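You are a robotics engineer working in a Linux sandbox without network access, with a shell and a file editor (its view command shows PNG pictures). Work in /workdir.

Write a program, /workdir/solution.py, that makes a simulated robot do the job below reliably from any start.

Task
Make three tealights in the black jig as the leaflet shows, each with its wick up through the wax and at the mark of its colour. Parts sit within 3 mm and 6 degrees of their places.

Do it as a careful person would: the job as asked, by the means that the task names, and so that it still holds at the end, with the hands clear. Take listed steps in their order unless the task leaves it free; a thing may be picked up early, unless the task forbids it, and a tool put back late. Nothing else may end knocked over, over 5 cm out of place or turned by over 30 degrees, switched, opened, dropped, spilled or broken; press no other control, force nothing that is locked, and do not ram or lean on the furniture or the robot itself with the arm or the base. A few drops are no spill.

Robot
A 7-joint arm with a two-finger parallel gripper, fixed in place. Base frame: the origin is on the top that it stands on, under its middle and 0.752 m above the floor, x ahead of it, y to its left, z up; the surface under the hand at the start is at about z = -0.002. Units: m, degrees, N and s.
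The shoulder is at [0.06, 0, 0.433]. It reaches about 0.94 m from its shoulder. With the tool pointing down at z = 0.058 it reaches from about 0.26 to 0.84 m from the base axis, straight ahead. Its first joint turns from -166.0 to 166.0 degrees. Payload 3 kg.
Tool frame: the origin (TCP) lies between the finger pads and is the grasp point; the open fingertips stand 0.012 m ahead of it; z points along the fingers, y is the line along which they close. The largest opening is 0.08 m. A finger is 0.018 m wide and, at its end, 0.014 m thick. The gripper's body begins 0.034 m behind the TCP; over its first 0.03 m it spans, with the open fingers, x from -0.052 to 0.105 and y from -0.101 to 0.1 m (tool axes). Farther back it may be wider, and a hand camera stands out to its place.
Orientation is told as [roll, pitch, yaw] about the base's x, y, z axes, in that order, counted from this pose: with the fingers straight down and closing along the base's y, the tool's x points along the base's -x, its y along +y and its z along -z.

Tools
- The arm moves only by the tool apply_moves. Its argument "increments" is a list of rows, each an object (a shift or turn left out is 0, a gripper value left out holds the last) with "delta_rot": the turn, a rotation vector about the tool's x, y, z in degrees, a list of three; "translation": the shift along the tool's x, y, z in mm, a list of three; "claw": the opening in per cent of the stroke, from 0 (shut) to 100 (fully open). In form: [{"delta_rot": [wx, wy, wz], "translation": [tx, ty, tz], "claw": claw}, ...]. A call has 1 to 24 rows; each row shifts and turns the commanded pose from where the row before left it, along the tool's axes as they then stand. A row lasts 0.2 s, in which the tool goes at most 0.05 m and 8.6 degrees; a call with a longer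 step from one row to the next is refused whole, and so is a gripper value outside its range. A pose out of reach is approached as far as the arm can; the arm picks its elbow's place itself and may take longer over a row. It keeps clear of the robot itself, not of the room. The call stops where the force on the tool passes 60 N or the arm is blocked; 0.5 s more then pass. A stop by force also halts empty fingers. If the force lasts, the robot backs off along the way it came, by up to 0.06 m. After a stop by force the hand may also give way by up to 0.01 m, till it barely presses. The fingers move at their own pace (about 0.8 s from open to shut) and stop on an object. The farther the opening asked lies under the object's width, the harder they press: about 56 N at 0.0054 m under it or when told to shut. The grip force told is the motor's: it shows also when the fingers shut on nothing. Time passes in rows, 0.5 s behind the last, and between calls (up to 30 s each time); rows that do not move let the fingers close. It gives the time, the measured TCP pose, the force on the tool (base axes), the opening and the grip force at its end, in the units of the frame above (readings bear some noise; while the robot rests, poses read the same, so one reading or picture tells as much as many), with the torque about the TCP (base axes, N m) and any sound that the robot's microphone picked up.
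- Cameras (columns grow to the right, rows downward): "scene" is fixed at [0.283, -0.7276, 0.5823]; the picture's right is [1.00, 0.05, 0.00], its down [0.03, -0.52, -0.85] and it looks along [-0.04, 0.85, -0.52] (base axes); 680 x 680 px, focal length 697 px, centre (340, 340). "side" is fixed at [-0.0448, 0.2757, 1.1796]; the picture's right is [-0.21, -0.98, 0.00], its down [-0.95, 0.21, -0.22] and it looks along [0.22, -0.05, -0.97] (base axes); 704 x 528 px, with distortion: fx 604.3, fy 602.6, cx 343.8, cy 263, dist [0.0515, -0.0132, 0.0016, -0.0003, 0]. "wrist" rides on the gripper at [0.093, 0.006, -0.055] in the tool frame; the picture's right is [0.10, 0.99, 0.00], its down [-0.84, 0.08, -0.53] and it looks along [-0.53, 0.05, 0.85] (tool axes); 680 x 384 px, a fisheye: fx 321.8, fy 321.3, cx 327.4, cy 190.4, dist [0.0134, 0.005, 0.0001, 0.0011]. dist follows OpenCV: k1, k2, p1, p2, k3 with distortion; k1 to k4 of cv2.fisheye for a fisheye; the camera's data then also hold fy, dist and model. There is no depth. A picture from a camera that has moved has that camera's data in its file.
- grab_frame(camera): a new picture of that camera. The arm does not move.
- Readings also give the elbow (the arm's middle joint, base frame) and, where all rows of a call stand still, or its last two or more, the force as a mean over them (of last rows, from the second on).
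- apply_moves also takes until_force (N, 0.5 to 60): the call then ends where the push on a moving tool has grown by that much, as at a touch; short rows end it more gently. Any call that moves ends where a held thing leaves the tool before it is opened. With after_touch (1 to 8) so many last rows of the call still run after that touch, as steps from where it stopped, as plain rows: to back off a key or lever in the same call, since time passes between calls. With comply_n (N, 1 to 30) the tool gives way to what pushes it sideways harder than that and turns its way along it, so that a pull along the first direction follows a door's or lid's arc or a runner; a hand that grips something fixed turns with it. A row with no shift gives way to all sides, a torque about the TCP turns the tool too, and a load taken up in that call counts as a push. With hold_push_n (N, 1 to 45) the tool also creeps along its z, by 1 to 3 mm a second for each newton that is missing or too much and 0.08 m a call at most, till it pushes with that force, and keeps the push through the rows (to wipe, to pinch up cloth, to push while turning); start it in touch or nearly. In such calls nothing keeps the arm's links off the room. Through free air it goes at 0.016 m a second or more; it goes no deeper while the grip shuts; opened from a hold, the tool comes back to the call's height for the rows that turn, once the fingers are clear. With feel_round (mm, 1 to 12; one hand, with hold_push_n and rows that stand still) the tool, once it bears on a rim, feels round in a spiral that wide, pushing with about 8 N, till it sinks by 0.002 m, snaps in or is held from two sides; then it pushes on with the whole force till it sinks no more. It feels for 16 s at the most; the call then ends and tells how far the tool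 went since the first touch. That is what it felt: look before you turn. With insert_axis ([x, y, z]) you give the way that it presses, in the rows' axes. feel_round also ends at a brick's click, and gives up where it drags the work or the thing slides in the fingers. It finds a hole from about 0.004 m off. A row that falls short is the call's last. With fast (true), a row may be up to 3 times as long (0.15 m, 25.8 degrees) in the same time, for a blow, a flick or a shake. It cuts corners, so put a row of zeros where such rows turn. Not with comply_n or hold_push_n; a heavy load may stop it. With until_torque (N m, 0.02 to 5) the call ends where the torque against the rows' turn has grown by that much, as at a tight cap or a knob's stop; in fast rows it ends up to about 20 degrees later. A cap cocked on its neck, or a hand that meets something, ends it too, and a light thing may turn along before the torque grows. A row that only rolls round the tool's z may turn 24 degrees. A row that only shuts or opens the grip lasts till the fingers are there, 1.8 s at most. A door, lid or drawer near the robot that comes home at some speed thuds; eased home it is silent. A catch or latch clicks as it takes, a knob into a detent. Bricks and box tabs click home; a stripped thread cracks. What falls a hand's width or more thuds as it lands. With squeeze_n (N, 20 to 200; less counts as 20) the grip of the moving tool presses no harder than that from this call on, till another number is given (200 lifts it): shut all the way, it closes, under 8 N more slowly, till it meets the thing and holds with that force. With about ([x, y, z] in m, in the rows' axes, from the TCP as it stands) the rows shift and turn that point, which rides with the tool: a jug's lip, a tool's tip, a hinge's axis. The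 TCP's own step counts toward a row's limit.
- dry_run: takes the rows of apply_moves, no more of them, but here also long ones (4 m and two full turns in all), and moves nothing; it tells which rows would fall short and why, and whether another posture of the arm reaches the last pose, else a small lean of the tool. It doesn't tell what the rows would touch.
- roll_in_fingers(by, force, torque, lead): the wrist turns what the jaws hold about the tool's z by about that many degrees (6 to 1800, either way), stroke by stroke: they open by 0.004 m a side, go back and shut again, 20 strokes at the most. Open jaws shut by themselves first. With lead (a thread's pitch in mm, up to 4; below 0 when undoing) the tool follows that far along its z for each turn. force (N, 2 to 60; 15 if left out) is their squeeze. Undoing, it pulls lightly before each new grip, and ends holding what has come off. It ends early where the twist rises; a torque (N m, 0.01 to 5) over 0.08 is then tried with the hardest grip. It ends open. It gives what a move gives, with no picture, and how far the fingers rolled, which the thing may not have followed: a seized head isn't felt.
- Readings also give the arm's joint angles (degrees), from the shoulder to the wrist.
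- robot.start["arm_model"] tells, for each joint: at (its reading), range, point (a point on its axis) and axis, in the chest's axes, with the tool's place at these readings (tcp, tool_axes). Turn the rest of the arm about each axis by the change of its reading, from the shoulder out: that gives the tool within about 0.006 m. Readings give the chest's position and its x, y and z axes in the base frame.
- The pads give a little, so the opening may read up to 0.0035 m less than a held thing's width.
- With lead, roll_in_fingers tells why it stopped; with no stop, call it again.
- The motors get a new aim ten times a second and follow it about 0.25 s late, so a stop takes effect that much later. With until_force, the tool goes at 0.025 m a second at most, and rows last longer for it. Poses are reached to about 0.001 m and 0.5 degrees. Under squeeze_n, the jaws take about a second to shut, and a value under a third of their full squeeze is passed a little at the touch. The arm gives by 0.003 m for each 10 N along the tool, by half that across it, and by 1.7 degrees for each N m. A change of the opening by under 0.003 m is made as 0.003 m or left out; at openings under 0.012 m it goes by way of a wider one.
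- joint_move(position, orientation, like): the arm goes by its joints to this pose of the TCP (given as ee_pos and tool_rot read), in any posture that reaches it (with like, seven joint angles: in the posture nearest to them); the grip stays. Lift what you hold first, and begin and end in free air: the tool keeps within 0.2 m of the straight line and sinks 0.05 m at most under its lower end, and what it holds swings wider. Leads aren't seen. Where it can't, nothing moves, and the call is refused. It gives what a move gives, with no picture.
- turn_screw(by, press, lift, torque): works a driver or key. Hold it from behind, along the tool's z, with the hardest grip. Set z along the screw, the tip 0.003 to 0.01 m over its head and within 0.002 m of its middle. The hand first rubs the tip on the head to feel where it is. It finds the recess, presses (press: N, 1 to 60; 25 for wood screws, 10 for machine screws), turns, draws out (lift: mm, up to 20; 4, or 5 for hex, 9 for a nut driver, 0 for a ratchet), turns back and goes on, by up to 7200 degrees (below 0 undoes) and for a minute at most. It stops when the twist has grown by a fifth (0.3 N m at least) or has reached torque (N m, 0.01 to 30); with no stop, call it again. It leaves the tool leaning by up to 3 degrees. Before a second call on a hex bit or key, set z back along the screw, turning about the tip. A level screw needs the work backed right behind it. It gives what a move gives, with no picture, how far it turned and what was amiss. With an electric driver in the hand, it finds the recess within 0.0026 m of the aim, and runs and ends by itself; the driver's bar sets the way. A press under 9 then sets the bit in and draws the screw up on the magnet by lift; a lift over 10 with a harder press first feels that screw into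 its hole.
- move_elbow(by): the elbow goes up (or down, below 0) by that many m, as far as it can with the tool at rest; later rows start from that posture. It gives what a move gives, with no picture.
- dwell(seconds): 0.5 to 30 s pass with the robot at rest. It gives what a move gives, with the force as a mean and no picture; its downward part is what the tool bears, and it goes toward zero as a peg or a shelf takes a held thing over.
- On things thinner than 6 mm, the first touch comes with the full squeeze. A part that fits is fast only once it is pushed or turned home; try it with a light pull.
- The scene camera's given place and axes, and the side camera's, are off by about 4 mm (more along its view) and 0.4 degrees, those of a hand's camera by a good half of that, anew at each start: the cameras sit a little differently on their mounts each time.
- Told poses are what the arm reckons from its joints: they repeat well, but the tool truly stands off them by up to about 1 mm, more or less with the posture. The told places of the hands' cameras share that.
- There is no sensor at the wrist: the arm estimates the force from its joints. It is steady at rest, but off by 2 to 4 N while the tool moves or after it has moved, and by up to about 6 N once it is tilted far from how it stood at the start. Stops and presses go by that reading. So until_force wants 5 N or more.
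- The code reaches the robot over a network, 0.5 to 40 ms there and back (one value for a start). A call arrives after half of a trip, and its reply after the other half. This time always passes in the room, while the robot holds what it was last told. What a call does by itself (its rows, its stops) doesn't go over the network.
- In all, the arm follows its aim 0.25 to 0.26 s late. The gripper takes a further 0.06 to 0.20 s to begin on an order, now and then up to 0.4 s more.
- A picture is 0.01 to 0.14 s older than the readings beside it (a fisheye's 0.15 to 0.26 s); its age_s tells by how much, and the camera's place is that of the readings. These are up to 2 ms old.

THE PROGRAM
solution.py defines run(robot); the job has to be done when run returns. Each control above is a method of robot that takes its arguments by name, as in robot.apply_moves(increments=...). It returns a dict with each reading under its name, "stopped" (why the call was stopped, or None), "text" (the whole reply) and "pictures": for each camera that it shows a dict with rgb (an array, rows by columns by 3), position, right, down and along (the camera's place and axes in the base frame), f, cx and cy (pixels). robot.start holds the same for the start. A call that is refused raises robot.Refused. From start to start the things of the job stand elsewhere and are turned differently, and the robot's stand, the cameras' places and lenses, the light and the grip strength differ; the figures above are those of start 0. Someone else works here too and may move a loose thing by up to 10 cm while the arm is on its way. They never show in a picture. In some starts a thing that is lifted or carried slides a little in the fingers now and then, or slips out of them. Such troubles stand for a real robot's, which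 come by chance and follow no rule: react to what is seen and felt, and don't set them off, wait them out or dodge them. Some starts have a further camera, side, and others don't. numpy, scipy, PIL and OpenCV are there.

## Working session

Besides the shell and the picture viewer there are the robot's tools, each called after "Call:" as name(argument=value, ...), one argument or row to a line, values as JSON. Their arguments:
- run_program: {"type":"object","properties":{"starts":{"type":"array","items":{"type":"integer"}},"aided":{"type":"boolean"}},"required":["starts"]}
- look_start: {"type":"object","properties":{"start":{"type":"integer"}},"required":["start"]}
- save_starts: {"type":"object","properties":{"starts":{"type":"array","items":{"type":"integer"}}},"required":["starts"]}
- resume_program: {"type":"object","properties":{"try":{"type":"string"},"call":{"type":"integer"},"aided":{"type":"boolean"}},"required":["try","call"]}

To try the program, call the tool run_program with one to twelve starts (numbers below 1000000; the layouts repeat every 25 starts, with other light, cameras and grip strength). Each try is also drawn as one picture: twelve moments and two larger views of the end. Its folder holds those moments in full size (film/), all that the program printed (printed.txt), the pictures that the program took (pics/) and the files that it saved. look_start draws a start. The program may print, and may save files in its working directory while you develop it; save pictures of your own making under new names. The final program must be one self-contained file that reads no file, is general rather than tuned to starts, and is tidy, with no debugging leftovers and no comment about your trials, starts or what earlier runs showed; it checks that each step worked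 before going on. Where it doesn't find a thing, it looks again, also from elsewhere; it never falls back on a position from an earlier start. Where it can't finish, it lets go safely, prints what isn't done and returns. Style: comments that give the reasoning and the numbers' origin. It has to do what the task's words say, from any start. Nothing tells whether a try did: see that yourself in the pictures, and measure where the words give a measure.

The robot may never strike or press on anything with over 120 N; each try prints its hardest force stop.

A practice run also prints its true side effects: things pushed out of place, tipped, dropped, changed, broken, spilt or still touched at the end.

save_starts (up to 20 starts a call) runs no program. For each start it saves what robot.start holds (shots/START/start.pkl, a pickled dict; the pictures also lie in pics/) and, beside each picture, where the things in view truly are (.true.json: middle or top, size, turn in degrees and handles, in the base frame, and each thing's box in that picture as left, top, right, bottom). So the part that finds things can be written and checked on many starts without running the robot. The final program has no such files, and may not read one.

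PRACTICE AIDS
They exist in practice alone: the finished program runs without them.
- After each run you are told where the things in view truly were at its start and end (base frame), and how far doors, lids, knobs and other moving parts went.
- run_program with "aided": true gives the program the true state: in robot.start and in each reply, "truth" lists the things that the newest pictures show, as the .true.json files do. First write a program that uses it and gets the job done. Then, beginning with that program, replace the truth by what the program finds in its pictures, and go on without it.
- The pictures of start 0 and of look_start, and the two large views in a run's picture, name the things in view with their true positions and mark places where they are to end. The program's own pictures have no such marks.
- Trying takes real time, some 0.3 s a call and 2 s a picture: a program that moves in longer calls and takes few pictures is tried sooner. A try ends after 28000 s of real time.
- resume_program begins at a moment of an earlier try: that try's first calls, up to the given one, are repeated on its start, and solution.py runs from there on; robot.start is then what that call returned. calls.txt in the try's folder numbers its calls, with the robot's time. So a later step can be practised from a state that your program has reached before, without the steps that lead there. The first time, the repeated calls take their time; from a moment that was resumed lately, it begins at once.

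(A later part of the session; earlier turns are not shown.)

```bash
cd /workdir && cat src/40_room.py src/45_scene.py src/50_arm.py
```

```text
# ---------------------------------------------------------------------------------
# The room: what the arm has to keep clear of
# ---------------------------------------------------------------------------------

def stereo_points(left, right):
    """Points on the textured surfaces that two views with a like line of sight both show."""
    focal, rows, columns, span = 260.0, 340, 720, 192
    across = unit(right.place - left.place)
    ahead = left.axes[:, 2] + right.axes[:, 2]
    ahead = unit(ahead - (ahead @ across) * across)
    row, column = np.indices((rows, columns + span))
    rays = (ahead + across * (column[..., None] - span - columns / 2) / focal
            + np.cross(ahead, across) * (row[..., None] - rows / 2) / focal)
    images, usable = [], []
    for view in (left, right):
        pixels = view.project(view.place + rays)
        image = sample(view.rgb, pixels).astype(np.float32)
        images.append(np.uint8(np.log(image / 20 + 1) * 97))  # the exposure drops out of slopes
        usable.append(cv2.erode(sample(view.usable, pixels, cv2.INTER_NEAREST), np.ones((7, 7))))
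    shift = cv2.StereoSGBM_create(0, span, 5, P1=500, P2=2500, disp12MaxDiff=1, uniquenessRatio=15,
                                  speckleWindowSize=100, speckleRange=1).compute(*images) / 16
    other = np.stack([column - shift, row], -1)

    # Keep a match only where both pictures have the same clear pattern along the baseline.
    # An edge within 30 degrees of the baseline matches itself anywhere.
    smooth = [cv2.GaussianBlur(image.astype(np.float32), (0, 0), 1) for image in images]
    a, b, c = (cv2.Scharr(smooth[k], -1, *order) / 32 for k, *order in ((0, 1, 0), (1, 1, 0), (0, 0, 1)))
    b = sample(b, other)
    ab, aa, bb, cc = (cv2.blur(np.sum(p * q, -1), (7, 7)) for p, q in ((a, b), (a, a), (b, b), (c, c)))
    good = ((shift > 10) & (2 * ab > 0.8 * (aa + bb)) & (np.sum(a * b, -1) > 20) & (3 * aa > cc)
            & (usable[0] > 0) & (sample(usable[1], other, cv2.INTER_NEAREST) > 0))
    depth = focal * np.linalg.norm(right.place - left.place) / shift[good]
    return left.place + rays[good] * depth[:, None]


class Room:
    """The table with its boards, and the heights of what stands on it, as maps round the base."""

    REACH, CELL, FINE, LAYERS = 1.1, 10 * MM, 2.5 * MM, 60
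    OWN_SPACE = 0.52  # the arm starts anywhere within this radius, so no wall is nearer

    def __init__(self):
        self.tops = np.zeros(level_grid(SHOULDER, self.REACH, self.CELL).shape[:2])
        self.table = self.bare = self.on_table = self.field = None

    def index(self, points, cell):
        cells = (points[..., :2] - SHOULDER[:2] + self.REACH) / cell
        return tuple(np.moveaxis(np.round(np.clip(cells, 0, 2 * self.REACH / cell)), -1, 0).astype(int))

    def find_table(self, views, jig, grey):
        """The table lies a jig's height under the jig's top, and has the colour seen round it."""
        self.table = jig.centre[2] - JIG_SIZE[2] * jig.scale
        around = np.array([jig.point(*p[:2]) for p in rectangle([0, 0, 0], JIG_SIZE + 0.06, 1)])
        around[:, 2] = self.table
        green = chroma(median_colour(views, around)) - grey
        grid = level_grid(SHOULDER + (self.table + BOARD_HEIGHT) * UP, self.REACH, self.FINE)
        votes = np.zeros(grid.shape[:2])
        for view in views:
            window = tuple(slice(*ends) for ends in self.index(view.place + [[-0.8], [0.8]], self.FINE))
            pixels = view.project(grid[window])
            tint = sample(chroma(cv2.GaussianBlur(view.rgb, (0, 0), 1)), pixels) - grey
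            tint = (tint @ [1, 1j]) / (green @ [1, 1j])  # 0 for grey, 1 for the table's green
            greenish = (tint.real > 0.4) & (tint.real < 2.2) & (np.abs(tint.imag) < 0.6)
            votes[window] += ((greenish - 0.5) * view.shows(grid[window], pixels)
                              / np.sum((grid[window] - view.place) ** 2, -1) ** 3)
        bare = cv2.morphologyEx(np.uint8(votes > 0), cv2.MORPH_OPEN, np.ones((5, 5)))
        _, labels, stats, _ = cv2.connectedComponentsWithStats(bare)
        wide = bare & (stats[:, cv2.CC_STAT_AREA] * self.FINE ** 2 > 0.02)[labels]
        hull = cv2.convexHull(cv2.findNonZero(wide))
        self.on_table = cv2.fillConvexPoly(np.zeros_like(bare), hull, 1) > 0
        # What isn't bare table counts as board, unless it is as small as a part.
        boards = cv2.dilate(cv2.erode(1 - bare, np.ones((25, 25))), np.ones((51, 51)))
        self.bare = cv2.erode(bare | (1 - boards), np.ones((3, 3))) > 0

    def measure_clutter(self, views):
        """The height map, from what at least two pairs of neighbouring views agree on."""
        hit, votes = np.zeros((2, *self.tops.shape, self.LAYERS), np.uint8)
        for left, right in zip(views, views[1:]):
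            if (0.04 < np.linalg.norm(left.place - right.place) < 0.2
                    and left.axes[:, 2] @ right.axes[:, 2] > np.cos(25 * DEG)):
                points = stereo_points(left, right)
                layers = np.clip(np.round(points[:, 2] / self.CELL), 0, self.LAYERS - 1).astype(int)
                counts = np.zeros(hit.shape, np.uint16)
                np.add.at(counts, (*self.index(points, self.CELL), layers), 1)
                hit |= counts >= 3
                votes += ndimage.maximum_filter(counts >= 3, 3)
        self.tops = np.max(hit * (votes >= 2) * np.arange(self.LAYERS, dtype=np.uint8), -1) * self.CELL

    def clutter(self, grid):
        """Which cells hold clutter, the peak of the thing in each, and whether that is slim."""
        # Low readings may be errors at a board's edge, so they count only beside higher ones.
        solid = (self.tops > self.table + 35 * MM) & (ndimage.grey_dilation(self.tops, 5) > self.table + 65 * MM)
        solid &= ~np.all((grid > PLATE[0] - 0.02)[..., :2] & (grid < PLATE[1] + 0.02)[..., :2], -1)
        labels, count = ndimage.label(solid, np.ones((3, 3)))
        peaks = ndimage.maximum(self.tops, labels, np.arange(count + 1))
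        return solid, peaks[labels], np.bincount(labels.ravel())[labels] < 60

    def rebuild(self, known):
        """Work out the distances to the clutter. Known shapes are wiped: they are exact, and move."""
        grid = level_grid(SHOULDER, self.REACH, self.CELL)
        _, peaks, slim = self.clutter(grid)
        doubtful = slim & (peaks < self.table + 90 * MM)  # a thin wick may read twice its height
        for shape in known:
            grid[..., 2] = shape.centre[2]
            gap = shape.distance(grid)
            self.tops[(gap < 25 * MM) & (self.tops < self.table + 75 * MM) | (gap < 50 * MM) & doubtful] = 0
        solid, peaks, slim = self.clutter(grid)
        tops = np.where(solid, np.where(slim, peaks, self.tops), -1)  # a slim thing is as high all over
        tops = ndimage.grey_closing(tops, 7)  # blank paper between the leaflet's drawings
        tall = np.where(tops > 0.18, tops + 0.03, -1)  # its top runs out of the pictures
        tops = np.maximum(tops, ndimage.grey_dilation(tall, 3))
        # Beyond the table's edge there may be a wall or a rack.
        tops[~self.on_table[self.index(grid, self.FINE)]
             & (np.linalg.norm((grid - SHOULDER)[..., :2], axis=-1) > self.OWN_SPACE)] = np.inf
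        # Layer by layer: the nearest clutter is as high as a point is, or lower.
        heights = np.arange(self.LAYERS, dtype=np.float32)
        squares = np.full((*tops.shape, self.LAYERS), 1e4, np.float32)
        for k, height in enumerate(heights):
            level = cv2.distanceTransform(np.uint8(height * self.CELL > tops + MM), cv2.DIST_L2, 0)
            above = squares[..., k:]
            np.minimum(above, np.minimum(level, 100)[..., None] ** 2 + (heights[k:] - height) ** 2, out=above)
        self.field = np.sqrt(squares) * self.CELL

    def may_hold_part(self, points):
        """Whether points are over the table, and not over something tall on it."""
        above = points * [1, 1, 0] + (self.table + 95 * MM) * UP
        return self.on_table[self.index(points, self.FINE)] & (self.distance(above) > 0)

    def floor(self, points):
        return self.table + BOARD_HEIGHT * ~self.bare[self.index(points, self.FINE)]

    def floor_under(self, part):
        return self.table + BOARD_HEIGHT * (part.hull()[:, 2].min() > self.table + BOARD_HEIGHT / 2)

    def distance(self, points):
        """From points to the clutter or the robot's stand, less what those are unsure by."""
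        cells = (points - SHOULDER + [self.REACH, self.REACH, 0]) / self.CELL
        clutter = ndimage.map_coordinates(self.field, np.moveaxis(cells, -1, 0), order=1, mode="nearest")
        plate = np.linalg.norm(points - np.clip(points, *PLATE), axis=-1)
        column = np.linalg.norm(points - np.clip(points, SHOULDER, SHOULDER + 0.45 * UP), axis=-1)
        pole = np.linalg.norm(points[..., :2] - POLE, axis=-1)
        clutter = np.maximum(clutter - 10 * MM, (clutter - 4 * MM) / 5)  # 4 mm will do in need
        column -= COLUMN_RADIUS + 22 * MM  # the robot refuses to come nearer to itself
        return np.min([clutter, plate - 5 * MM, column, pole - POLE_RADIUS - 10 * MM], 0)


class Scene:
    """All that is known of the work: the room, the jig, what is in it, and the loose parts."""

    # A part's belief is in metres of outline: over 0.03 for a real one seen from close by,
    # while folds and shadows seldom reach half of that.
    LIKELY, SURE = 0.006, 0.018

    def __init__(self):
        self.room, self.jig = Room(), None
        self.colours, self.tints = COLOURS, {}
        self.loose, self.seated = [], [[], [], []]

    def note_jig(self, jig, views):
        self.jig, (self.colours, self.tints) = jig, read_marks(jig, views)

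    def map_room(self, views):
        self.room.find_table(views, self.jig, self.tints[""])
        self.room.measure_clutter(views)
        self.room.rebuild(self.shapes())

    def sure_parts(self):
        return [part for part in self.loose if self.belief(part) > self.SURE]

    def shapes(self):
        return [self.jig, *self.sure_parts(), *sum(self.seated, [])]

    def seat(self, kind, slot, jig=None):
        """The part as it should end up, centred in the cup if that is there already."""
        jig = jig or self.jig
        foot = jig.pocket(slot) - POCKET_DEPTH * jig.scale * UP
        mouth = jig.pocket(slot), 0.0
        if self.seated[slot]:
            foot[:2] += (self.seated[slot][0].top - self.jig.pocket(slot))[:2]
        if kind != "cup":
            mouth = foot + HEIGHT["cup"] * jig.scale * UP, RADIUS["cup"] * jig.scale - MM
            foot[2] += CUP_FLOOR + CUP_RING_HEIGHT * (kind == "wax")
        return Part(kind, foot + HEIGHT[kind] * jig.scale / 2 * UP, UP, jig.scale,
                    self.colours[slot] * (kind == "wax"), mouth)

    def move_jig(self, jig):
        axes = jig.axes @ self.jig.axes.T
        shift = jig.centre - axes @ self.jig.centre
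        self.jig, self.seated = jig, [[p.carried(axes, shift) for p in stack] for stack in self.seated]

    def expect(self, part):
        """Note a loose part that left the fingers, as the first one to look for."""
        self.loose.append(replace(part, match=1.0, evidence=1.0))

    @staticmethod
    def belief(part):
        """Most parts stand upright, and many a corner suggests a cup that is tipped at an odd angle."""
        odd = part.kind == "cup" and abs(part.tilt - 90 * DEG) > 3 * DEG
        prior = 1.5 if part.tilt < 3 * DEG else 0.65 if odd else 1.0
        return prior * part.match * part.evidence

    def colour_of(self, part, views):
        """The mark whose hue a drum has, or "" if it is closer to grey."""
        face = part.top if part.tilt < 45 * DEG else part.centre
        spots = face + 0.5 * part.radius * heading(np.arange(12) * np.pi / 6)
        tint = (chroma(median_colour(views, spots)) - self.tints[""]) @ [1, 1j]
        for name in self.colours:
            ratio = tint / ((self.tints[name] - self.tints[""]) @ [1, 1j])
            if 0.55 < abs(ratio) < 2.5 and abs(np.angle(ratio)) < 20 * DEG:
                return name
        return ""

    def part_at(self, spot, views):
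        """Every part that the views suggest near a spot, each fitted and of a fitting colour."""
        floors = [self.room.table, self.room.table + BOARD_HEIGHT]
        if self.jig.distance(spot) < 25 * MM:
            floors += [self.jig.centre[2], self.seat("cup", 0).top[2]]
        for guess in guess_parts(views, spot, floors, self.jig.scale):
            part = fit(guess, views, [3 * MM] * 3 + [0.2 * (guess.tilt > 0)] * 3, (5, 3, 2, 1.5))
            if part.kind != "wick":
                part.colour = self.colour_of(part, views)
            elif runs_on(part, views):
                continue
            rests = (floors[0] - 6 * MM < part.hull()[:, 2].min() < floors[-1] + 6 * MM
                     and self.jig.distance(part.centre + 3 * MM * UP) > 0)  # not an empty pocket
            if rests and bool(part.colour) == (part.kind == "wax") and self.belief(part) > self.LIKELY:
                yield right_way_round(part, views)

    def update(self, views, centre, reach):
        """Find the loose parts round a point; they replace what was known there. Gives them."""
        room, centre = self.room, np.array([*centre[:2], self.room.table + 20 * MM])
        found, seated = [], sum(self.seated, [])
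        known = [[*part.centre[:2], centre[2]] for part in self.sure_parts()]
        spots = np.array([centre, *known, *likely_spots(views, centre, reach)])
        for spot in spots[room.may_hold_part(spots) & (np.abs(spots - centre).max(1) < reach)]:
            explained = any(part.distance(spot) < 6 * MM for part in found
                            if self.belief(part) > 3 * self.SURE)
            if not explained and len(seen := best_views(views, spot, 3)) >= 2:
                found += self.part_at(spot, seen)
        kept = []
        for part in sorted(found, key=self.belief, reverse=True):
            rivals = kept + seated + (self.sure_parts() if self.belief(part) < self.SURE else [])
            if not any(overlap(part, other) for other in rivals):
                kept.append(part)
        self.loose = kept + [old for old in self.loose
                             if np.linalg.norm((old.centre - centre)[:2]) > 30 * MM
                             and not any(overlap(old, part) for part in kept)]
        room.rebuild(self.shapes())
        return kept

    def jig_in(self, view):
        """The jig as one view alone has it."""
        return fit(self.jig, [view.without(sum(self.seated, []))],
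                   [2 * MM, 2 * MM, 0.7 * MM, 0.01, 0], (7, 5, 3, 2, 1.5))

    def read_pocket(self, slot, count, views):
        """Note which of that many parts sit right in a pocket. Gives one that has to come out, if any."""
        for view in views:
            if (jig := self.jig_in(view)).match > 0.5:  # the jig tells where the camera really was
                view.told_place = view.told_place + self.jig.pocket(slot) - jig.pocket(slot)
                view.wobble = 0.2 * MM
        stack = self.seated[slot] = []
        wrong = None
        for level, kind in enumerate(KINDS[:count]):
            seat = self.seat(kind, slot)
            if kind == "wick" and count == len(KINDS):
                seat.mouth = self.seat("wax", slot).top, 0.0
            part = fit_in_seat(seat, views)
            if kind == "wax":
                part.colour = self.colour_of(part, views)
            log_part(f"check {slot} off {(part.centre - seat.centre) * 1e3}", part)
            # 3 mm and 6 degrees are allowed. A part under another one has passed this before, and
            # now shows too little of itself for more than a rough look.
            error = max(np.linalg.norm(part.centre - seat.centre) / (2.8 * MM), part.tilt / (5.5 * DEG))
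            there = part.match > (0.2 if kind == "wick" else 0.45) and bool(part.colour) == (kind == "wax")
            if there and len(stack) == level and part.suits(seat) and error < 1 + (level < count - 1):
                stack.append(part)
                continue
            others = [other for other in self.part_at(seat.centre, views)
                      if other.kind == kind and self.belief(other) > self.SURE / 2
                      and other.distance(seat.centre) < 15 * MM]
            wrong = max(others + [part] * int(there), key=self.belief, default=wrong)
        return wrong

    def free_spots(self, kind):
        """Places to stand a part on: bare table, or for a wick the jig, which leaves room under the hand."""
        room = self.room
        radius, angle = lattice(np.arange(0.3, 0.62, 0.03), np.arange(-120, 91, 4) * DEG).T
        spots = SHOULDER + radius[:, None] * heading(angle) + room.table * UP
        around = spots + 35 * MM * heading(np.arange(8) * np.pi / 4)[:, None]
        spots = spots[(room.bare & room.on_table)[room.index(around, room.FINE)].all(0)]
        free = np.min([room.distance(spots + 50 * MM * UP)] + [s.distance(spots) for s in self.shapes()], 0)
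        cost = np.linalg.norm(spots - self.jig.centre, axis=1) / 5 - np.minimum(free, 0.12)
        chosen = [self.jig.point(side * PITCH / 2, -27 * MM) for side in (-1, 1)] * (kind == "wick")
        for _ in range(3):
            chosen.append(spots[cost.argmin()])
            cost += np.linalg.norm(spots - chosen[-1], axis=1) < 0.12
        return np.array(chosen)


def overlap(a, b):
    """Whether two parts would take up the same space."""
    return min(a.distance(np.linspace(b.foot, b.top, 5)).min(),
               b.distance(np.linspace(a.foot, a.top, 5)).min()) < (
                   4 * MM if "wick" in (a.kind, b.kind) and a.kind != b.kind else 11 * MM)


# ---------------------------------------------------------------------------------
# The arm
# ---------------------------------------------------------------------------------

class Kinematics:
    """Forward and inverse kinematics from the robot's own model, for many poses at once."""

    def __init__(self, start):
        model = start["arm_model"]
        chest, chest_axes = np.array(start["chest position"]), np.array(start["chest axes"])
        self.zero = np.radians(model["at"])
        self.low, self.high = np.radians(model["range"]).T
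        self.pivots = chest + np.array(model["point"]) @ chest_axes
        self.spindles = unit(np.array(model["axis"]) @ chest_axes)
        self.tcp = chest + np.array(model["tcp"]) @ chest_axes
        self.tool = Rotation.from_matrix((np.array(model["tool_axes"]) @ chest_axes).T).as_matrix()

    def forward(self, joints):
        """The TCP, the tool's axes, and a point on each joint's axis with its direction."""
        turned, shift = np.tile(np.eye(3), (len(joints), 1, 1)), np.zeros((len(joints), 3))
        pivots, spindles = [], []
        for pivot, spindle, angle in zip(self.pivots, self.spindles, (joints - self.zero).T):
            pivots.append(turned @ pivot + shift)
            spindles.append(turned @ spindle)
            cross, angle = np.cross(np.eye(3), spindle), angle[:, None, None]
            turned = turned @ (np.eye(3) + np.sin(angle) * cross + (1 - np.cos(angle)) * (cross @ cross))
            shift = pivots[-1] - turned @ pivot
        return turned @ self.tcp + shift, turned @ self.tool, np.stack(pivots, 1), np.stack(spindles, 1)

    def solve(self, tcp, axes, joints):
        """Damped least squares from the given joints; gives the joints and which got there."""
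        low, high = self.low + 4 * DEG, self.high - 4 * DEG
        low[3] = 38 * DEG  # the arm is straight at 27 degrees, and then can't go in lines
        for _ in range(40):
            at, at_axes, pivots, spindles = self.forward(joints)
            askew = Rotation.from_matrix(axes @ at_axes.transpose(0, 2, 1)).as_rotvec()
            error = np.hstack([tcp - at, 0.3 * askew])[..., None]
            slopes = np.concatenate([np.cross(spindles, at[:, None] - pivots), 0.3 * spindles], 2)
            pull = (slopes @ error)[..., 0]
            slopes[((joints <= low) & (pull < 0)) | ((joints >= high) & (pull > 0))] = 0
            square = slopes.transpose(0, 2, 1) @ slopes + 2e-4 * np.eye(6)
            step = (slopes @ np.linalg.solve(square, error))[..., 0]
            step *= 0.3 / np.maximum(np.abs(step).max(1, keepdims=True), 0.3)
            joints = np.clip(joints + step, low, high)
        return joints, np.linalg.norm(error[..., 0], axis=1) < 0.5 * MM

    def first_guess(self, tcp, axes, twist=0):
        """Elbow up, facing the pose; twist (-1, 0, 1) turns the forearm aside, for close work."""
        yaw = np.arctan2(-axes[:, 0, 1], axes[:, 1, 1])
        joints = np.tile(np.radians([40 * twist, 25, -25 * twist, 135, 70 * twist, 30, 0]), (len(tcp), 1))
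        joints[:, 0] += bearing(tcp)
        middle = (self.low[6] + self.high[6]) / 2
        joints[:, 6] = middle + np.angle(np.exp(1j * (bearing(tcp) - yaw - 50 * DEG * twist - middle)))
        return joints

    def strain(self, joints):
        """A cost for postures that are twisted, nearly stretched, or close to a joint's end."""
        spare = np.minimum(joints - self.low, self.high - joints)
        spare[:, 3] = np.minimum(1.5 * spare[:, 3], (joints[:, 3] - 30 * DEG) / 1.5)
        return (0.4 * np.abs(joints[:, [2, 4]]).sum(1)
                + 2 * np.sum(np.maximum(1 - spare / (15 * DEG), 0) ** 2, 1))


class Arm:
    """The robot's controls, with its last readings."""

    SQUEEZE = 20  # N, the least there is: the cups are thin and the wax is soft
    TOUCH = 7     # N; the force reading wanders by up to 4 N on the move

    def __init__(self, robot):
        self.robot = robot
        self.note(robot.start)
        self.mount = Mount(robot.start["pictures"]["wrist"], self.tcp, self.axes)

    def note(self, reply):
        self.tcp = np.array(reply["ee_pos"])
        self.axes = Rotation.from_euler("xyz", reply["tool_rot"], degrees=True).as_matrix() @ TOOL_DOWN
        self.joints = np.radians(reply["joint angles"])
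        self.gap = reply["finger_gap"]
        return reply["stopped"]

    def look(self):
        return View(self.robot.grab_frame(camera="wrist")["pictures"]["wrist"], self.mount, self.gap)

    def swing(self, tcp, axes, joints):
        """Go by the joints to a pose, in the given posture. Tells whether it got there."""
        angles = Rotation.from_matrix(axes @ TOOL_DOWN).as_euler("xyz", degrees=True)
        try:
            return not self.note(self.robot.joint_move(
                position=tcp.tolist(), orientation=angles.tolist(), like=np.degrees(joints).tolist()))
        except self.robot.Refused:
            return False

    def slide(self, tcp, pace=4 * MM, guarded=True):
        """Go in a straight line, if guarded only as far as a touch. Tells whether it got there.

        The joints' friction leaves the tool up to a millimetre off its aim, and alike
        from one short move to the next, so the aim is led by what it is off now.
        """
        way = tcp - self.tcp
        count = int(np.clip(np.ceil(np.linalg.norm(way) / pace), 1, 24))
        rows = [{"translation": (self.axes.T @ way / count / MM).tolist()}] * count
        stopped = self.note(self.robot.apply_moves(
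            increments=rows, **({"until_force": self.TOUCH} if guarded else {})))
        return not stopped and np.linalg.norm(self.tcp - tcp) < 4 * MM

    def rise(self, height):
        return self.slide(self.tcp + height * UP, 8 * MM, guarded=False)

    def open(self, gap):
        """Set the opening, and make sure that the fingers aren't caught on anything."""
        self.note(self.robot.apply_moves(increments=[{"claw": 100 * gap / STROKE}],
                                         squeeze_n=self.SQUEEZE))
        return abs(self.gap - gap) < 3.5 * MM

    def shut(self):
        self.open(0.0)
```

```bash
cd /workdir && cat src/60_plan.py; cat my/t26.py; cat my/dev.py; cat my/lg.sh
```

```text
# ---------------------------------------------------------------------------------
# Planning: postures, viewpoints, grips and paths that keep clear of everything
# ---------------------------------------------------------------------------------

def balls(xs, ys, zs, radius):
    return lattice(xs, ys, zs, [radius]) * MM


# The hand as balls (x, y, z, radius in the tool's axes), from its data and side views of it.
FINGER = np.vstack([balls([-9, -4.5, 0, 4.5, 9], [0, 7, 14], [12], 0),
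                    balls([-5, 5], [4, 10], [6, -2], 5),
                    balls([-5, 5], [12], [-12], 7), balls([-4, 4], [18], [-25], 9)])
HAND = np.vstack([balls([0], np.linspace(-86, 86, 13), [-52], 20),     # palm
                  balls([0], np.linspace(-75, 75, 7), [-85], 32),
                  balls([-42], [-12, 12], [-68, -88], 14),              # box on its back
                  balls([0], [-75, -45, 45, 75], [-125], 35),           # handle and cable
                  balls([0], [0], [-135, -175, -215, -250], 50)])       # last two joints


PINCH = np.array([0, 0, 5 * MM])  # the point between the pads that a part's axis runs through
# How far under a standing part's top the fingers reach. A cup ends up 14 mm proud of the jig
# and a wick 16 mm proud of the cup; wax has to drop by as much as the fingers cover of it.
GRIP_DEPTH = {"cup": 10.5 * MM, "wick": 12 * MM, "wax": 8.5 * MM}
SPARE = 12 * MM  # of opening, beyond a part's width
HOVER = 45 * MM  # over a grip: lifts a part's foot above the wicks that stand round it


@dataclass
class Pose:
    tcp: np.ndarray
    axes: np.ndarray
    joints: np.ndarray
    cost: float = 0.0
    gap: float = 0.0  # the opening that there is room for


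def finger_reach(axes, up):
    """How far the fingers' lowest corner lies under the pinch point."""
    return np.abs(up @ axes) @ [9 * MM, 0, FINGERTIP - PINCH[2]]


class Planner:
    """Knows the scene and the part in the fingers, and finds the arm's way among the things."""

    def __init__(self, arm, scene):
        self.arm, self.scene, self.room = arm, scene, scene.room
        self.kinematics = Kinematics(arm.robot.start)
        body = arm.mount.offset - 13 * MM * arm.mount.axes[:, 2]
        self.hand = np.vstack([HAND, [*body, 22 * MM], balls([45, 65], [0], [-82], 15)])
        self.held = None  # in the tool's axes
        self.refused = []  # poses that there was no way to

    def clearance(self, centres, radii, shapes):
        """The room round each ball. Exact shapes and the floor need less of it."""
        gaps = [self.room.distance(centres) - radii]
        gaps += [2 * (shape.distance(centres) - radii - 0.5 * MM) for shape in shapes]
        gaps.append(3 * (centres[..., 2] - radii - self.room.floor(centres) - 0.5 * MM))
        return np.min(gaps, 0)

    def hand_clearance(self, tcp, axes, gap, ignore=None, load=None):
        """For each pose, the room round the hand's body, and round the fingers with their load."""
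        finger = FINGER + [0, gap / 2, 0, 0]
        hand = np.vstack([self.hand, finger, finger * [1, -1, 1, 1]])
        if load:
            hand = np.vstack([hand, np.pad(np.vstack([load.hull(), load.foot]), ((0, 0), (0, 1)))])
        centres = tcp[:, None] + hand[:, :3] @ axes.transpose(0, 2, 1)
        room = self.clearance(centres, hand[:, 3], [s for s in self.scene.shapes() if s is not ignore])
        return np.array([room[:, :len(self.hand)].min(1), 2 * room[:, len(self.hand):].min(1)])

    def forearm_clearance(self, joints):
        """For each posture, the room round the forearm and the elbow."""
        _, _, pivots, spindles = self.kinematics.forward(joints)
        wrist, back, side = pivots[:, 5], -spindles[:, 4], spindles[:, 5]
        centres = [wrist + along * back + across * side for along, across in
                   ((0, 0), (0, 0.06), (0, -0.06), (0.08, 0.05), (0.08, -0.05), (0.16, 0), (0.24, 0))]
        return np.minimum(self.clearance(np.stack(centres, 1), 0.05, []).min(1),
                          self.room.distance(pivots[:, 3]) - 0.085)

    def doubt(self, tcp, axes, joints):
        """A cost for poses and postures like those that were refused."""
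        return sum(1.5 * (np.abs(joints - pose.joints).max(1) < 25 * DEG)
                   + 1.0 * alike(axes, pose.axes, 25 * DEG) * (np.linalg.norm(tcp - pose.tcp, axis=1) < 30 * MM)
                   for pose in self.refused)

    def postures(self, tcp, axes):
        """For each pose the best joints and their cost, which is infinite where there are none."""
        best, cost = np.zeros((len(tcp), 7)), np.full(len(tcp), np.inf)
        for twist in (0, -1, 1):
            todo = np.flatnonzero(cost > 0.8)
            if len(todo):
                guess = self.kinematics.first_guess(tcp[todo], axes[todo], twist)
                joints, reached = self.kinematics.solve(tcp[todo], axes[todo], guess)
                strain = self.kinematics.strain(joints) + tightness(self.forearm_clearance(joints))
                strain += self.doubt(tcp[todo], axes[todo], joints)
                better = reached & (strain < cost[todo])
                best[todo[better]], cost[todo[better]] = joints[better], strain[better]
        return best, cost

    def pose(self, tcp, axes, like=None):
        """The pose with joints near the given ones; None if it is out of reach."""
        guess = self.kinematics.first_guess(tcp[None], axes[None]) if like is None else like[None]
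        joints, reached = self.kinematics.solve(tcp[None], axes[None], guess)
        return Pose(tcp, axes, joints[0]) if reached[0] else None

    def lookout(self, direction, radius, outward, height=0.43):
        """A pose over all the clutter, its camera looking that far outward from straight down."""
        mount = self.arm.mount
        axes = tool_axes(direction, np.arctan2(-mount.axes[0, 2], mount.axes[2, 2]) - outward)
        return self.pose(SHOULDER + radius * heading(direction) + height * UP - axes @ mount.offset, axes)

    def viewpoints(self, target, distance, count, varied=False):
        """Poses that look at a point from different sides, or (varied) with the hand turned anew."""
        mount = self.arm.mount
        yaw, lean, roll, right, down = DEG * lattice(
            np.arange(-90, 181, 30), [-20, 0, 15, 30, 45], [-20, 0, 20] if varied else [0],
            [-15, 15] if varied else [-26, 0, 26], [-5] if varied else [-15, 0]).T
        axes = tool_axes(bearing(target) + yaw, lean, roll)
        rays = unit(np.column_stack([np.tan(right), np.tan(down), np.ones(len(yaw))])) @ mount.axes.T
        sights = np.einsum("nij,nj->ni", axes, rays)
        tcp = target - distance * sights - axes @ mount.offset
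        on_sight = target - np.linspace(0.25, 1, 10)[:, None, None] * distance * sights
        cost = (4 * np.abs(np.cos(30 * DEG) + sights[:, 2]) + 0.2 * np.abs(yaw) + tightness(self.room.distance(on_sight).min(0))
                + tightness(self.hand_clearance(tcp, axes, self.arm.gap, load=self.held).min(0) - 20 * MM))
        keep = np.flatnonzero(np.isfinite(cost) & (sights[:, 2] < -np.cos(56 * DEG)))
        tcp, axes, sights = tcp[keep], axes[keep], sights[keep]
        joints, strain = self.postures(tcp, axes)
        cost, chosen, last = cost[keep] + strain, [], self.arm.joints
        while len(chosen) < count and np.isfinite(cost).any():
            i = np.argmin(cost + 0.4 * np.abs(joints - last).max(1))
            chosen.append(Pose(tcp[i], axes[i], joints[i]))
            last = joints[i]
            if varied:
                cost[alike(axes, axes[i], 45 * DEG)] = np.inf
            else:
                apart = np.arccos(np.clip(sights @ sights[i], -1, 1))
                cost += np.where(apart < 25 * DEG, np.inf, 3 * np.maximum(50 * DEG - apart, 0))
        return chosen

    def best_descent(self, tcp, axes, height, gap, cost, ignore=None):
        """Of some poses, the one best reached from that height above it: gives the upper pose."""
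        for share, weight in ((0, 1), (0.2, 0.1), (0.5, 0.3), (1, 0.3)):
            if not (keep := np.isfinite(cost)).any():
                return None
            tcp, axes, cost = tcp[keep], axes[keep], cost[keep]
            tight = tightness(self.hand_clearance(tcp + share * height * UP, axes, gap, ignore))
            cost = cost + weight * tight.sum(0)
        keep = np.argsort(cost)[:min(np.isfinite(cost).sum(), 150)]
        if len(keep):
            tcp, axes = tcp[keep], axes[keep]
            low, strain = self.postures(tcp, axes)
            high, reached = self.kinematics.solve(tcp + height * UP, axes, low)
            cost = np.where(reached, cost[keep] + strain + self.kinematics.strain(high) / 2, np.inf)
            i = np.argmin(cost + 0.1 * np.abs(high - self.arm.joints).max(1))
            if np.isfinite(cost[i]):
                return Pose(tcp[i] + height * UP, axes[i], high[i], cost[i], gap)
        return None

    def release_height(self, held, seat):
        """How far over its seat a part is let go. Wax has to drop: its fingers stop at the cup's rim."""
        if held.kind != "wax":
            return 0.0
        covered = (held.top - PINCH) @ held.axis + finger_reach(np.eye(3), held.axis)
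        return seat.mouth[0][2] + 1.5 * MM + covered - seat.top[2]

    def insertion(self, held, seat):
        """The pose from which a held part can go straight down to its seat, or None."""
        if held.axis[2] > -np.cos(50 * DEG):
            return None  # the fingers would be too low beside it
        jig, yaw = self.scene.jig, np.arange(24) * 15 * DEG
        axes = tool_axes(yaw, np.arctan2(held.axis[0], -held.axis[2]))
        release = self.release_height(held, seat)
        tcp = seat.centre + release * UP - axes @ held.centre
        # The camera should be on the side of the marks, or the fingers hide the jig from it.
        blind = np.linalg.norm((tcp + axes @ self.arm.mount.offset - jig.point(0, -0.05))[:, :2], axis=1)
        height = (HEIGHT["wick"] * jig.scale + 14 * MM) - release  # over any wick in the jig
        return self.best_descent(tcp, axes, height, held.width + SPARE, 100 * blind ** 2)

    def setting_down(self, held, spots):
        """The pose over one of the spots to stand a held part there, else to lay it there; or None."""
        which, yaw, lean = lattice(range(len(spots)), np.arange(0, 360, 30), np.arange(-55, 86, 5)).T
        axes = tool_axes(yaw * DEG, lean * DEG)
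        hull = held.hull() @ axes.transpose(0, 2, 1)
        tcp = spots[which.astype(int)] - axes @ held.foot * [1, 1, 0] - hull[..., 2].min(1)[:, None] * UP
        tilt = np.arccos(np.clip((axes @ held.axis)[:, 2], -1, 1))
        # One that will lie faces another way each time, till a grip from there stands it up.
        cost = 8 * tilt + 3 * (tilt > 45 * DEG) * np.random.random(len(tilt))
        upright = tilt < (12 if held.kind == "wick" else 45) * DEG  # from there it rights itself
        lying = (np.abs(tilt - 95 * DEG) < 6 * DEG) & (spots[which.astype(int), 2] < self.room.table + MM)
        for these in (upright, lying):
            if pose := self.best_descent(tcp[these], axes[these], HOVER, span(held) + SPARE, cost[these]):
                return pose
        return None

    def grips_across(self, part, skew=0.0):
        """For each lean of the fingers against a part, the best pose over it to close across its axis.

        Fingers that come down askew to a lying wick turn it square as they close.
        """
        leans = DEG * (np.arange(-45, 41, 7.5) if part.standing else np.arange(-175, 181, 5))
        yaw, lean, along = lattice(np.arange(24) * 15 * DEG, leans, [0] if part.standing else [-0.15, 0, 0.15]).T
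        axes = turn(skew * UP) @ frame_on(part.axis) @ tool_axes(yaw, lean)
        if part.standing:
            pinch = part.top + np.outer(finger_reach(axes, part.axis) - GRIP_DEPTH[part.kind], part.axis)
        else:
            pinch = part.centre + np.outer(along * part.height, part.axis)
            pinch[:, 2] = np.maximum(pinch[:, 2], self.room.floor_under(part) + MM + finger_reach(axes, UP))
        tcp, gap = pinch - axes @ PINCH, part.width + part.height * abs(np.sin(skew)) + SPARE
        usable = (axes[:, 2, 2] < -np.cos(60 * DEG)) & (np.abs(axes[:, 2, 1]) < np.sin(16 * DEG))
        # A camera that is raised a little sees best where things are sideways.
        cost = np.abs(lean - 5 * DEG) + 3 * np.abs(axes[:, 2, 1]) + 4 * np.abs(along)
        for these in usable & (lean == leans[:, None]):
            yield self.best_descent(tcp[these], axes[these], HOVER, gap, cost[these], part)

    def grips_endwise(self, part):
        """For a lying part with no room at its sides: the pose over it to pinch its two faces, or its tab."""
        if not part.standing and part.tilt < 125 * DEG:
            yaw, lean, aside = lattice([-90, 90], np.arange(-40, 41, 10), [-4 * MM, 0, 4 * MM]).T
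            axes = tool_axes(np.arctan2(part.axis[1], part.axis[0]) + yaw * DEG, lean * DEG)
            middle, length = (part.foot, TAB_HEIGHT) if part.kind == "wick" else (part.centre, part.height)
            # The fingertips stop short of the axis, where a wick has its rod.
            tcp = middle - (FINGERTIP + 2.5 * MM) * axes[:, :, 2] + aside[:, None] * axes[:, :, 0]
            cost = np.abs(lean * DEG) + 0.1 * np.abs(aside) / MM
            yield self.best_descent(tcp, axes, HOVER, length + SPARE, cost, part)

    def grip(self, part, seat, spots):
        """The pose over a part from which to take it: for its seat if any will do, else for a spot."""
        skews = DEG * np.array([0, -20, 20, -40, 40] if part.kind == "wick" and not part.standing else [0])
        for poses in [self.grips_across(part, skew) for skew in skews] + [self.grips_endwise(part)]:
            options = [(pose, in_fingers(part, pose.tcp - HOVER * UP, pose.axes)) for pose in poses if pose]
            for onward in ([lambda held: self.insertion(held, seat)] * part.standing
                           + [lambda held: self.setting_down(held, spots)]):
                rated = [(pose.cost + after.cost, pose) for pose, held in options if (after := onward(held))]
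                if rated:
                    return min(rated, key=lambda entry: entry[0])[1]
        raise Trouble(f"there is no room to grip the {part.kind}")

    def route(self, goal, skip):
        """The stops on the way to a pose: direct if that is clear, else rising. Skips the plainest ways."""
        arm = self.arm
        start = Pose(arm.tcp, arm.axes, arm.joints)

        def raised(pose, height):
            inward = unit((SHOULDER - pose.tcp) * [1, 1, 0])
            spare = np.linalg.norm((pose.tcp - SHOULDER)[:2]) - 0.4  # 0.4 m is mid reach
            return self.pose(pose.tcp + height * (UP + 2 * spare * inward), pose.axes, pose.joints)

        def routes():
            yield []
            for height in (0.04, 0.1, 0.2):
                first, second = raised(start, height), raised(goal, height)
                yield from ([first], [second], [first, second])
            hubs = [self.lookout(bearing(pose.tcp), 0.28, 30 * DEG) for pose in (start, goal)]
            for height in (0.04, 0.1, 0.2):
                yield [pose for pose in (raised(start, height), *hubs, raised(goal, height)) if pose]

        def between(a, b, step):
            return np.linspace(a.joints, b.joints, 2 + int(np.abs((b.joints - a.joints) / step).max()))

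        best, best_share = [], 0.3
        for route in filter(all, islice(routes(), skip, None)):
            legs = list(zip([start, *route], [*route, goal]))
            joints = np.vstack([between(*leg, 1.5 * DEG) for leg in legs])
            tcp, axes = self.kinematics.forward(joints)[:2]
            room = np.minimum(self.hand_clearance(tcp, axes, arm.gap, load=self.held).min(0),
                              self.forearm_clearance(joints))
            # 25 mm are wanted, but near the two ends no more than there is.
            ends = [room[i] - 3 * MM + 0.2 * np.linalg.norm(tcp - tcp[i], axis=1) for i in (0, -1)]
            share = 1 + np.min((room - np.minimum(25 * MM, np.min(ends, 0)))
                               / np.clip(np.min(ends, 0), 5 * MM, 25 * MM))
            if share > best_share:
                best, best_share = legs, share
            if share >= 1:
                break
        stops = []
        for a, b in best:
            # Short swings keep the arm on the line through joint space that was checked.
            joints = between(a, b, np.radians([50, 40, 40, 50, 60, 60, 110]))[1:-1]
            stops += [*zip(*self.kinematics.forward(joints)[:2], joints), (b.tcp, b.axes, b.joints)]
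        return stops


def endwise(held):
    return abs(held.axis[1]) > 0.7


def span(held):
    """How far apart a held part keeps the fingers."""
    return held.width if not endwise(held) else TAB_HEIGHT if held.kind == "wick" else held.height


def in_fingers(part, tcp, axes):
    """A part in the tool's axes, once the fingers have turned it square and pushed it to their middle."""
    held = part.carried(axes.T, -axes.T @ tcp)
    if endwise(held):
        return replace(held, axis=unit(held.axis * [0, 1, 0]))
    return replace(held, centre=held.centre * [1, 0, 1], axis=unit(held.axis * [1, 0, 1]))


def tightness(clearance):
    """A cost that starts at 15 mm of room, and is infinite with none."""
    return np.where(clearance < 0, np.inf, 6 / (np.clip(clearance / MM, 0, 15) + 1) - 6 / 16)


from dev import *
for run in sorted(os.listdir('/workdir/runs')):
    if run<'013' or not os.path.exists(f'/workdir/runs/{run}/info.pkl'): continue
    job,V=replay(run); R=job.info['rec']
    for (t,n,d),(_,_,e) in zip(R,R[1:]):
        if t=='heldbefore' and d['kind']=='wick':
            p,q=Part(**d),Part(**e)
            if np.linalg.norm(p.foot-q.foot)>.002:
                v=V[n]; s=fit(p,[v],block_diag(np.eye(3)*MM,1.5*DEG*np.cross(v.tool[:,1],p.axis))); T=true_at(job,n,'wick',p.centre)
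                print(run,n,f'lean {np.degrees(np.arctan2(p.axis@v.tool[:,0],-p.axis@v.tool[:,2])):.0f} steady m{s.match:.2f} e{s.evidence*1e3:.0f} d{np.linalg.norm(s.foot-p.foot)*1e3:.1f} new m{q.match:.2f} e{q.evidence*1e3:.0f} d{np.linalg.norm(q.foot-p.foot)*1e3:.1f}',T and [round(np.linalg.norm(x.centre-T['centre'])*1e3) for x in (p,q)])
import glob,json,os,sys,time,pickle,re
import numpy as np,cv2
sys.path.insert(0,'/workdir/my')
from m import mont
import tr
np.set_printoptions(linewidth=200,suppress=True,precision=3)
src=''.join(open(f).read() for f in sorted(glob.glob('/workdir/src/*.py')))
if 'PLATE =' not in src: src+='\nPLATE=np.array([[-.2,-.135,.068],[.15,.217,.102]])\n'
open('/workdir/my/sol.py','w').write(src)
import sol
from sol import *
def truth(s):
    T={}
    for k in [s%25,s%25+25]:
        for t in tr.truth(k): T.setdefault((t['name'],round(t['centre'][0]*100+.05),round(t['centre'][1]*100+.05)),t)
    return list(T.values())
def mount_of(d):
    R=Rotation.from_euler('xyz',d['tool_rot'],degrees=True).as_matrix()@TOOL_DOWN
    return Mount(d['pictures']['wrist'],np.array(d['ee_pos']),R)
def old_views(s,tag='r1'):
    m=mount_of(tr.start(s))
    return [View(l['pic'],m,.08) for l in pickle.load(open(f'/workdir/runs/005_start{s}/log.pkl','rb')) if l['tag'] in tag]
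def draw(view,shapes,centre=None,w=50,k=4,mask=True):
    im=view.rgb[...,::-1].copy()
    if mask: im[view.usable==0]=im[view.usable==0]*[1,.7,.7]
    c=np.array([0,0]);size=(680*k,384*k)
    if centre is not None: c=np.round(view.project(centre)).astype(int)-w; size=(2*w*k,2*w*k)
    im=cv2.warpAffine(im,np.array([[k,0,-c[0]*k],[0,k,-c[1]*k]],float),size,flags=cv2.INTER_CUBIC)
    for s in shapes:
        px,n,h,wt=view.trace(s.outline(view.place))
        for p in px[wt>0]: cv2.circle(im,tuple(int(a) for a in np.round((p-c)*k)),1 if k>1 else 0,(255,0,255),-1)
    return im

class FakeRobot:
    Refused=KeyError
    def __init__(s,start): s.start=start
def load(run):
    """views of a run folder, and a Job on a robot that does not move"""
    d=glob.glob(f'/workdir/runs/{run}')[0]
    info=pickle.load(open(d+'/info.pkl','rb'))
    job=Job(FakeRobot(info['start']))
    views=[]
    for f,g in zip(sorted(glob.glob(d+'/pics/*_wrist.png'),key=lambda f:int(os.path.basename(f).split('_')[0]))[1:],info['gaps']):
        views.append((f,g))
    job.info=info
    return job,Lazy(views,job.arm.mount)
class Lazy:
    def __init__(s,L,m): s.L,s.m=L,m
    def __len__(s): return len(s.L)
    def __getitem__(s,i):
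        if isinstance(i,slice): return [s[k] for k in range(len(s.L))[i]]
        f,g=s.L[i]
        p=json.load(open(f[:-3]+'json')); p={k:np.array(v) if isinstance(v,list) else v for k,v in p.items()}
        p['rgb']=cv2.imread(f)[...,::-1]
        v=View(p,s.m,g); v.number=i; return v
def room_image(room,shapes=()):
    t=cv2.applyColorMap(np.uint8(np.clip(room.tops/.3,0,1)*255),cv2.COLORMAP_JET)
    t=cv2.resize(t,room.bare.shape,interpolation=cv2.INTER_NEAREST); m=cv2.resize(np.uint8(room.tops>room.table+.025),room.bare.shape,interpolation=cv2.INTER_NEAREST)>0
    im=np.zeros(room.bare.shape+(3,),np.uint8); im[room.on_table]=(90,90,90); im[room.bare&room.on_table]=(170,200,170); im[m]=t[m]
    for s in shapes:
        i,j=room.index(s.centre,room.FINE); cv2.circle(im,(int(j),int(i)),5,(255,0,255),1)
    return im[::-1,::-1]
KIND={'steel candle cup':'cup','waxed wick':'wick','red wax blank':'wax','yellow wax blank':'wax','green wax blank':'wax'}
def true_parts(s,scale):
    return [(Part(KIND[t['name']],np.array(t['centre']),UP,scale,t['name'].split()[0] if 'blank' in t['name'] else ''),t) for t in tr.truth(s) if t['name'] in KIND]
for _n in ('log','log_part','log_held','log_pose','log_look','log_true_held'): setattr(sol,_n,lambda *a:None)
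def replay(run):
    job,V=load(run); I=job.info; sc=job.scene
    job.arm.mount.correct(I['error']); sc.jig=Jig(**I['jig']); sc.colours,sc.tints=I['colours'],I['tints']; sc.room.__dict__.update(I['room'])
    return job,V
NAME={'cup':'candle cup','wick':'waxed wick','wax':'wax blank','jig':'wicking jig'}
def true_at(job,n,kind,c):
    return min([t for t in job.info['truths'][n] if t['name'].endswith(NAME[kind])],key=lambda t:np.linalg.norm(t['centre']-c),default=None)
# usage: lg.sh run [pattern]
sed -e 's/the force on the tool changed.*tool got/force/' -e 's/STOPPED apply_moves stopped in/STOP/' -e 's/true tilt/tt/' -e 's/  */ /g' -e 's/\[ /[/g' -e 's/ \]/]/g' /workdir/runs/$1/log.txt | grep -E "${2:-.}"
```

```bash
cd /workdir && sh my/lg.sh 023_start116 'advance|held|insert pose|grip pose|stage|TROUBLE|STOP' | cut -c1-190 | sed -n 14,75p
```

```text
[151 p55] held moved [0.2 0.1 -0.] -0.3 cup [177.9 -227.3 75.6] tilt 0.4 m0.70 ev52 
[157 p56] STOP row 8: force [-0.3, 0.7, 1.4]
[166 p59] == advance cup 2
[188 p69] grip pose [366.7 1.1 80.5] [-4.1 37.5 0.3] [-2. 30. 1. 142. 2. 45. 1.] cost 0.62
[196 p71] held moved [-0. -0.2 -0.3] -0.7 cup [362.7 1.5 65.4] tilt 0.8 m0.80 ev81 
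[196 p71] insert pose [131.1 -182. 91.] [-75. 38.2 -0.] [-73. 22. 2. 162. 4. 35. 1.] cost 1.31
[199 p72] held moved [0. 0.1 -0.1] 0.0 cup [128.8 -178.2 75.2] tilt 0.4 m0.70 ev67 
[205 p73] STOP row 8: force [-1.2, 0.9, 1.9]
[214 p76] == advance wick 0
[221 p79] grip pose [428.3 -133.1 92.5] [45. 0. 0.] [-20. 26. 0. 153. -0. 1. -65.] cost 0.09
[229 p81] held moved [0.3 0. 0.4] -0.1 wick [426.9 -134.2 72.3] tilt 0.1 m0.85 ev35 
[229 p81] insert pose [223.2 -277.8 104.2] [-75. -0. 0.] [-60. 20. -0. 165. -0. -5. 15.] cost 0.03
[232 p82] held moved [-0.1 -0. -0.] 0.0 wick [222.7 -277.6 84.5] tilt 0.3 m0.18 ev22 
[238 p83] STOP row 16: force [0.4, 2.2, 1.4]
[248 p86] == advance wick 1
[255 p89] grip pose [478.8 37.4 93.9] [0. 22.5 0.] [3. 30. 1. 133. 2. 39. 3.] cost 0.34
[263 p91] held moved [-0. 0.1 -0.] 0.0 wick [476.6 37.3 72.1] tilt 0.0 m0.90 ev22 
[263 p91] insert pose [177. -228.4 106.3] [-75. 22.4 0.] [-70. 16. 5. 163. 7. 23. 4.] cost 0.44
[266 p92] held moved [-0.1 -0.1 -0.] -0.1 wick [176.4 -226.9 84.4] tilt 0.1 m0.62 ev12 
[272 p93] STOP row 16: force [0.8, 0.7, 2.4]
[281 p96] == advance wick 2
[288 p99] grip pose [273.1 63.1 82.4] [22.4 37.5 1.4] [19. 25. -1. 157. -2. 36. -2.] cost 0.66
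[296 p101] held moved [-0.1 0. -0.1] -0.1 wick [270.4 62.5 60.7] tilt 0.9 m0.76 ev6 
[296 p101] insert pose [130. -180.4 106.3] [-75. 37.5 0.] [-73. 18. 2. 163. 4. 36. 1.] cost 1.17
[299 p102] held moved [2.7 0.8 7.1] 10.7 wick [128.4 -171.8 80.3] tilt 10.5 m0.52 ev11 
[299 p102] stage pose [225.2 -231.4 112.5] [-60. 25. 0.] [-57. 17. 2. 157. 3. 31. 2.] cost 0.28
[311 p105] == advance wick 2
[319 p108] grip pose [231.6 -238.8 107.1] [-60. 37.5 0.] [-57. 24. 2. 146. 3. 47. 2.] cost 0.61
[328 p110] held moved [0.3 -0. 0.3] 0.3 wick [230.1 -236.6 84.9] tilt 0.4 m0.80 ev8 
[328 p110] insert pose [130.7 -179.8 107.3] [-75. 37.3 0.] [-72. 17. 2. 164. 4. 36. 1.] cost 1.14
[330 p111] held moved [-3.1 0.7 9.5] 14.3 wick [129. -174.4 75.1] tilt 14.3 m0.56 ev12 
[330 p111] stage pose [224.4 -228.3 118.3] [-60. 25. 0.] [-57. 16. 2. 158. 3. 31. 2.] cost 0.34
[343 p114] == advance wick 2
[350 p117] grip pose [229.1 -237.1 108.8] [-60. 37.5 0.] [-58. 23. 2. 147. 3. 47. 2.] cost 0.61
[359 p119] held moved [0.1 0.1 0.1] 0.1 wick [226.6 -233.6 86.6] tilt 0.1 m0.81 ev8 
[359 p119] insert pose [130.8 -180.3 106.5] [-75. 37.5 0.] [-72. 18. 2. 163. 4. 36. 1.] cost 1.14
[361 p120] held moved [-0.5 0.8 8.6] 11.7 wick [129.1 -173. 77.7] tilt 11.6 m0.58 ev13 
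[361 p120] stage pose [225.1 -229.8 115.5] [-60. 25. 0.] [-57. 16. 2. 158. 3. 31. 2.] cost 0.13
[373 p123] == advance wick 2
[381 p126] grip pose [229.4 -239.2 107.3] [-60. 37.5 0.] [-58. 24. 2. 147. 2. 47. 2.] cost 0.61
[390 p128] held moved [0.2 -0.3 0.2] 0.2 wick [228.3 -236.4 85.5] tilt 0.4 m0.74 ev7 
[390 p128] insert pose [129.6 -180.3 106.4] [-90. 37.2 0.] [-82. 17. 7. 164. 12. 35. 3.] cost 1.13
[392 p129] held moved [0.1 0.9 7.9] 11.6 wick [130.1 -172.7 77.6] tilt 11.4 m0.54 ev12 
[392 p129] stage pose [224.5 -229.9 114.5] [-60. 25. 0.] [-57. 17. 2. 158. 3. 31. 2.] cost 0.09
[405 p132] == advance wick 2
[412 p135] grip pose [228.5 -238. 106.9] [-60. 37.5 0.] [-58. 24. 2. 147. 2. 47. 2.] cost 0.61
[420 p137] held moved [0. -0. 0.1] 0.1 wick [226.7 -235.3 85.4] tilt 0.2 m0.80 ev8 
[420 p137] insert pose [129.4 -180.7 106.6] [-90. 37.5 0.] [-82. 17. 7. 164. 12. 36. 3.] cost 1.11
[422 p138] held moved [-0.3 0.8 9.] 12.0 wick [129.6 -172.7 77.] tilt 12.0 m0.65 ev18 
[422 p138] stage pose [225. -230.2 115.8] [-60. 25. 0.] [-57. 16. 2. 158. 3. 31. 2.] cost 0.05
[434 p141] == advance wick 2
[443 p144] grip pose [229.1 -237.3 107.1] [-60. 37.5 0.] [-58. 24. 2. 147. 3. 47. 2.] cost 0.61
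[452 p146] held moved [-0. 0. -0.1] -0.0 wick [227.3 -234.2 84.7] tilt 0.1 m0.81 ev8 
[452 p146] insert pose [130.7 -181.1 106.6] [-75. 37.7 0.] [-73. 18. 2. 163. 4. 37. 1.] cost 1.12
[454 p147] held moved [0.9 0.8 10.6] 2.5 wick [128.5 -170.9 77.] tilt 2.3 m0.65 ev17 
[454 p147] stage pose [182. -187.4 115.7] [-60. 35. -0.] [-59. 16. 1. 161. 2. 38. 1.] cost 0.03
[467 p150] == advance wick 2
[473 p153] grip pose [183.3 -188.8 107.7] [-60. 37.5 0.] [-59. 19. 1. 158. 2. 40. 1.] cost 0.59
[481 p155] held moved [0.1 -0.3 0.1] 0.1 wick [180.7 -187.3 85.4] tilt 0.4 m0.82 ev8 
[481 p155] insert pose [130.8 -180.7 106.6] [-75. 37.2 0.] [-72. 17. 2. 164. 4. 36. 1.] cost 1.16
[483 p156] held moved [4.4 0.6 9.] 1.0 wick [128. -169.8 80.3] tilt 1.0 m0.00 ev14 
[483 p156] stage pose [183.2 -188.4 112.4] [-60. 35. -0.] [-59. 17. 1. 160. 2. 38. 1.] cost 0.17
```

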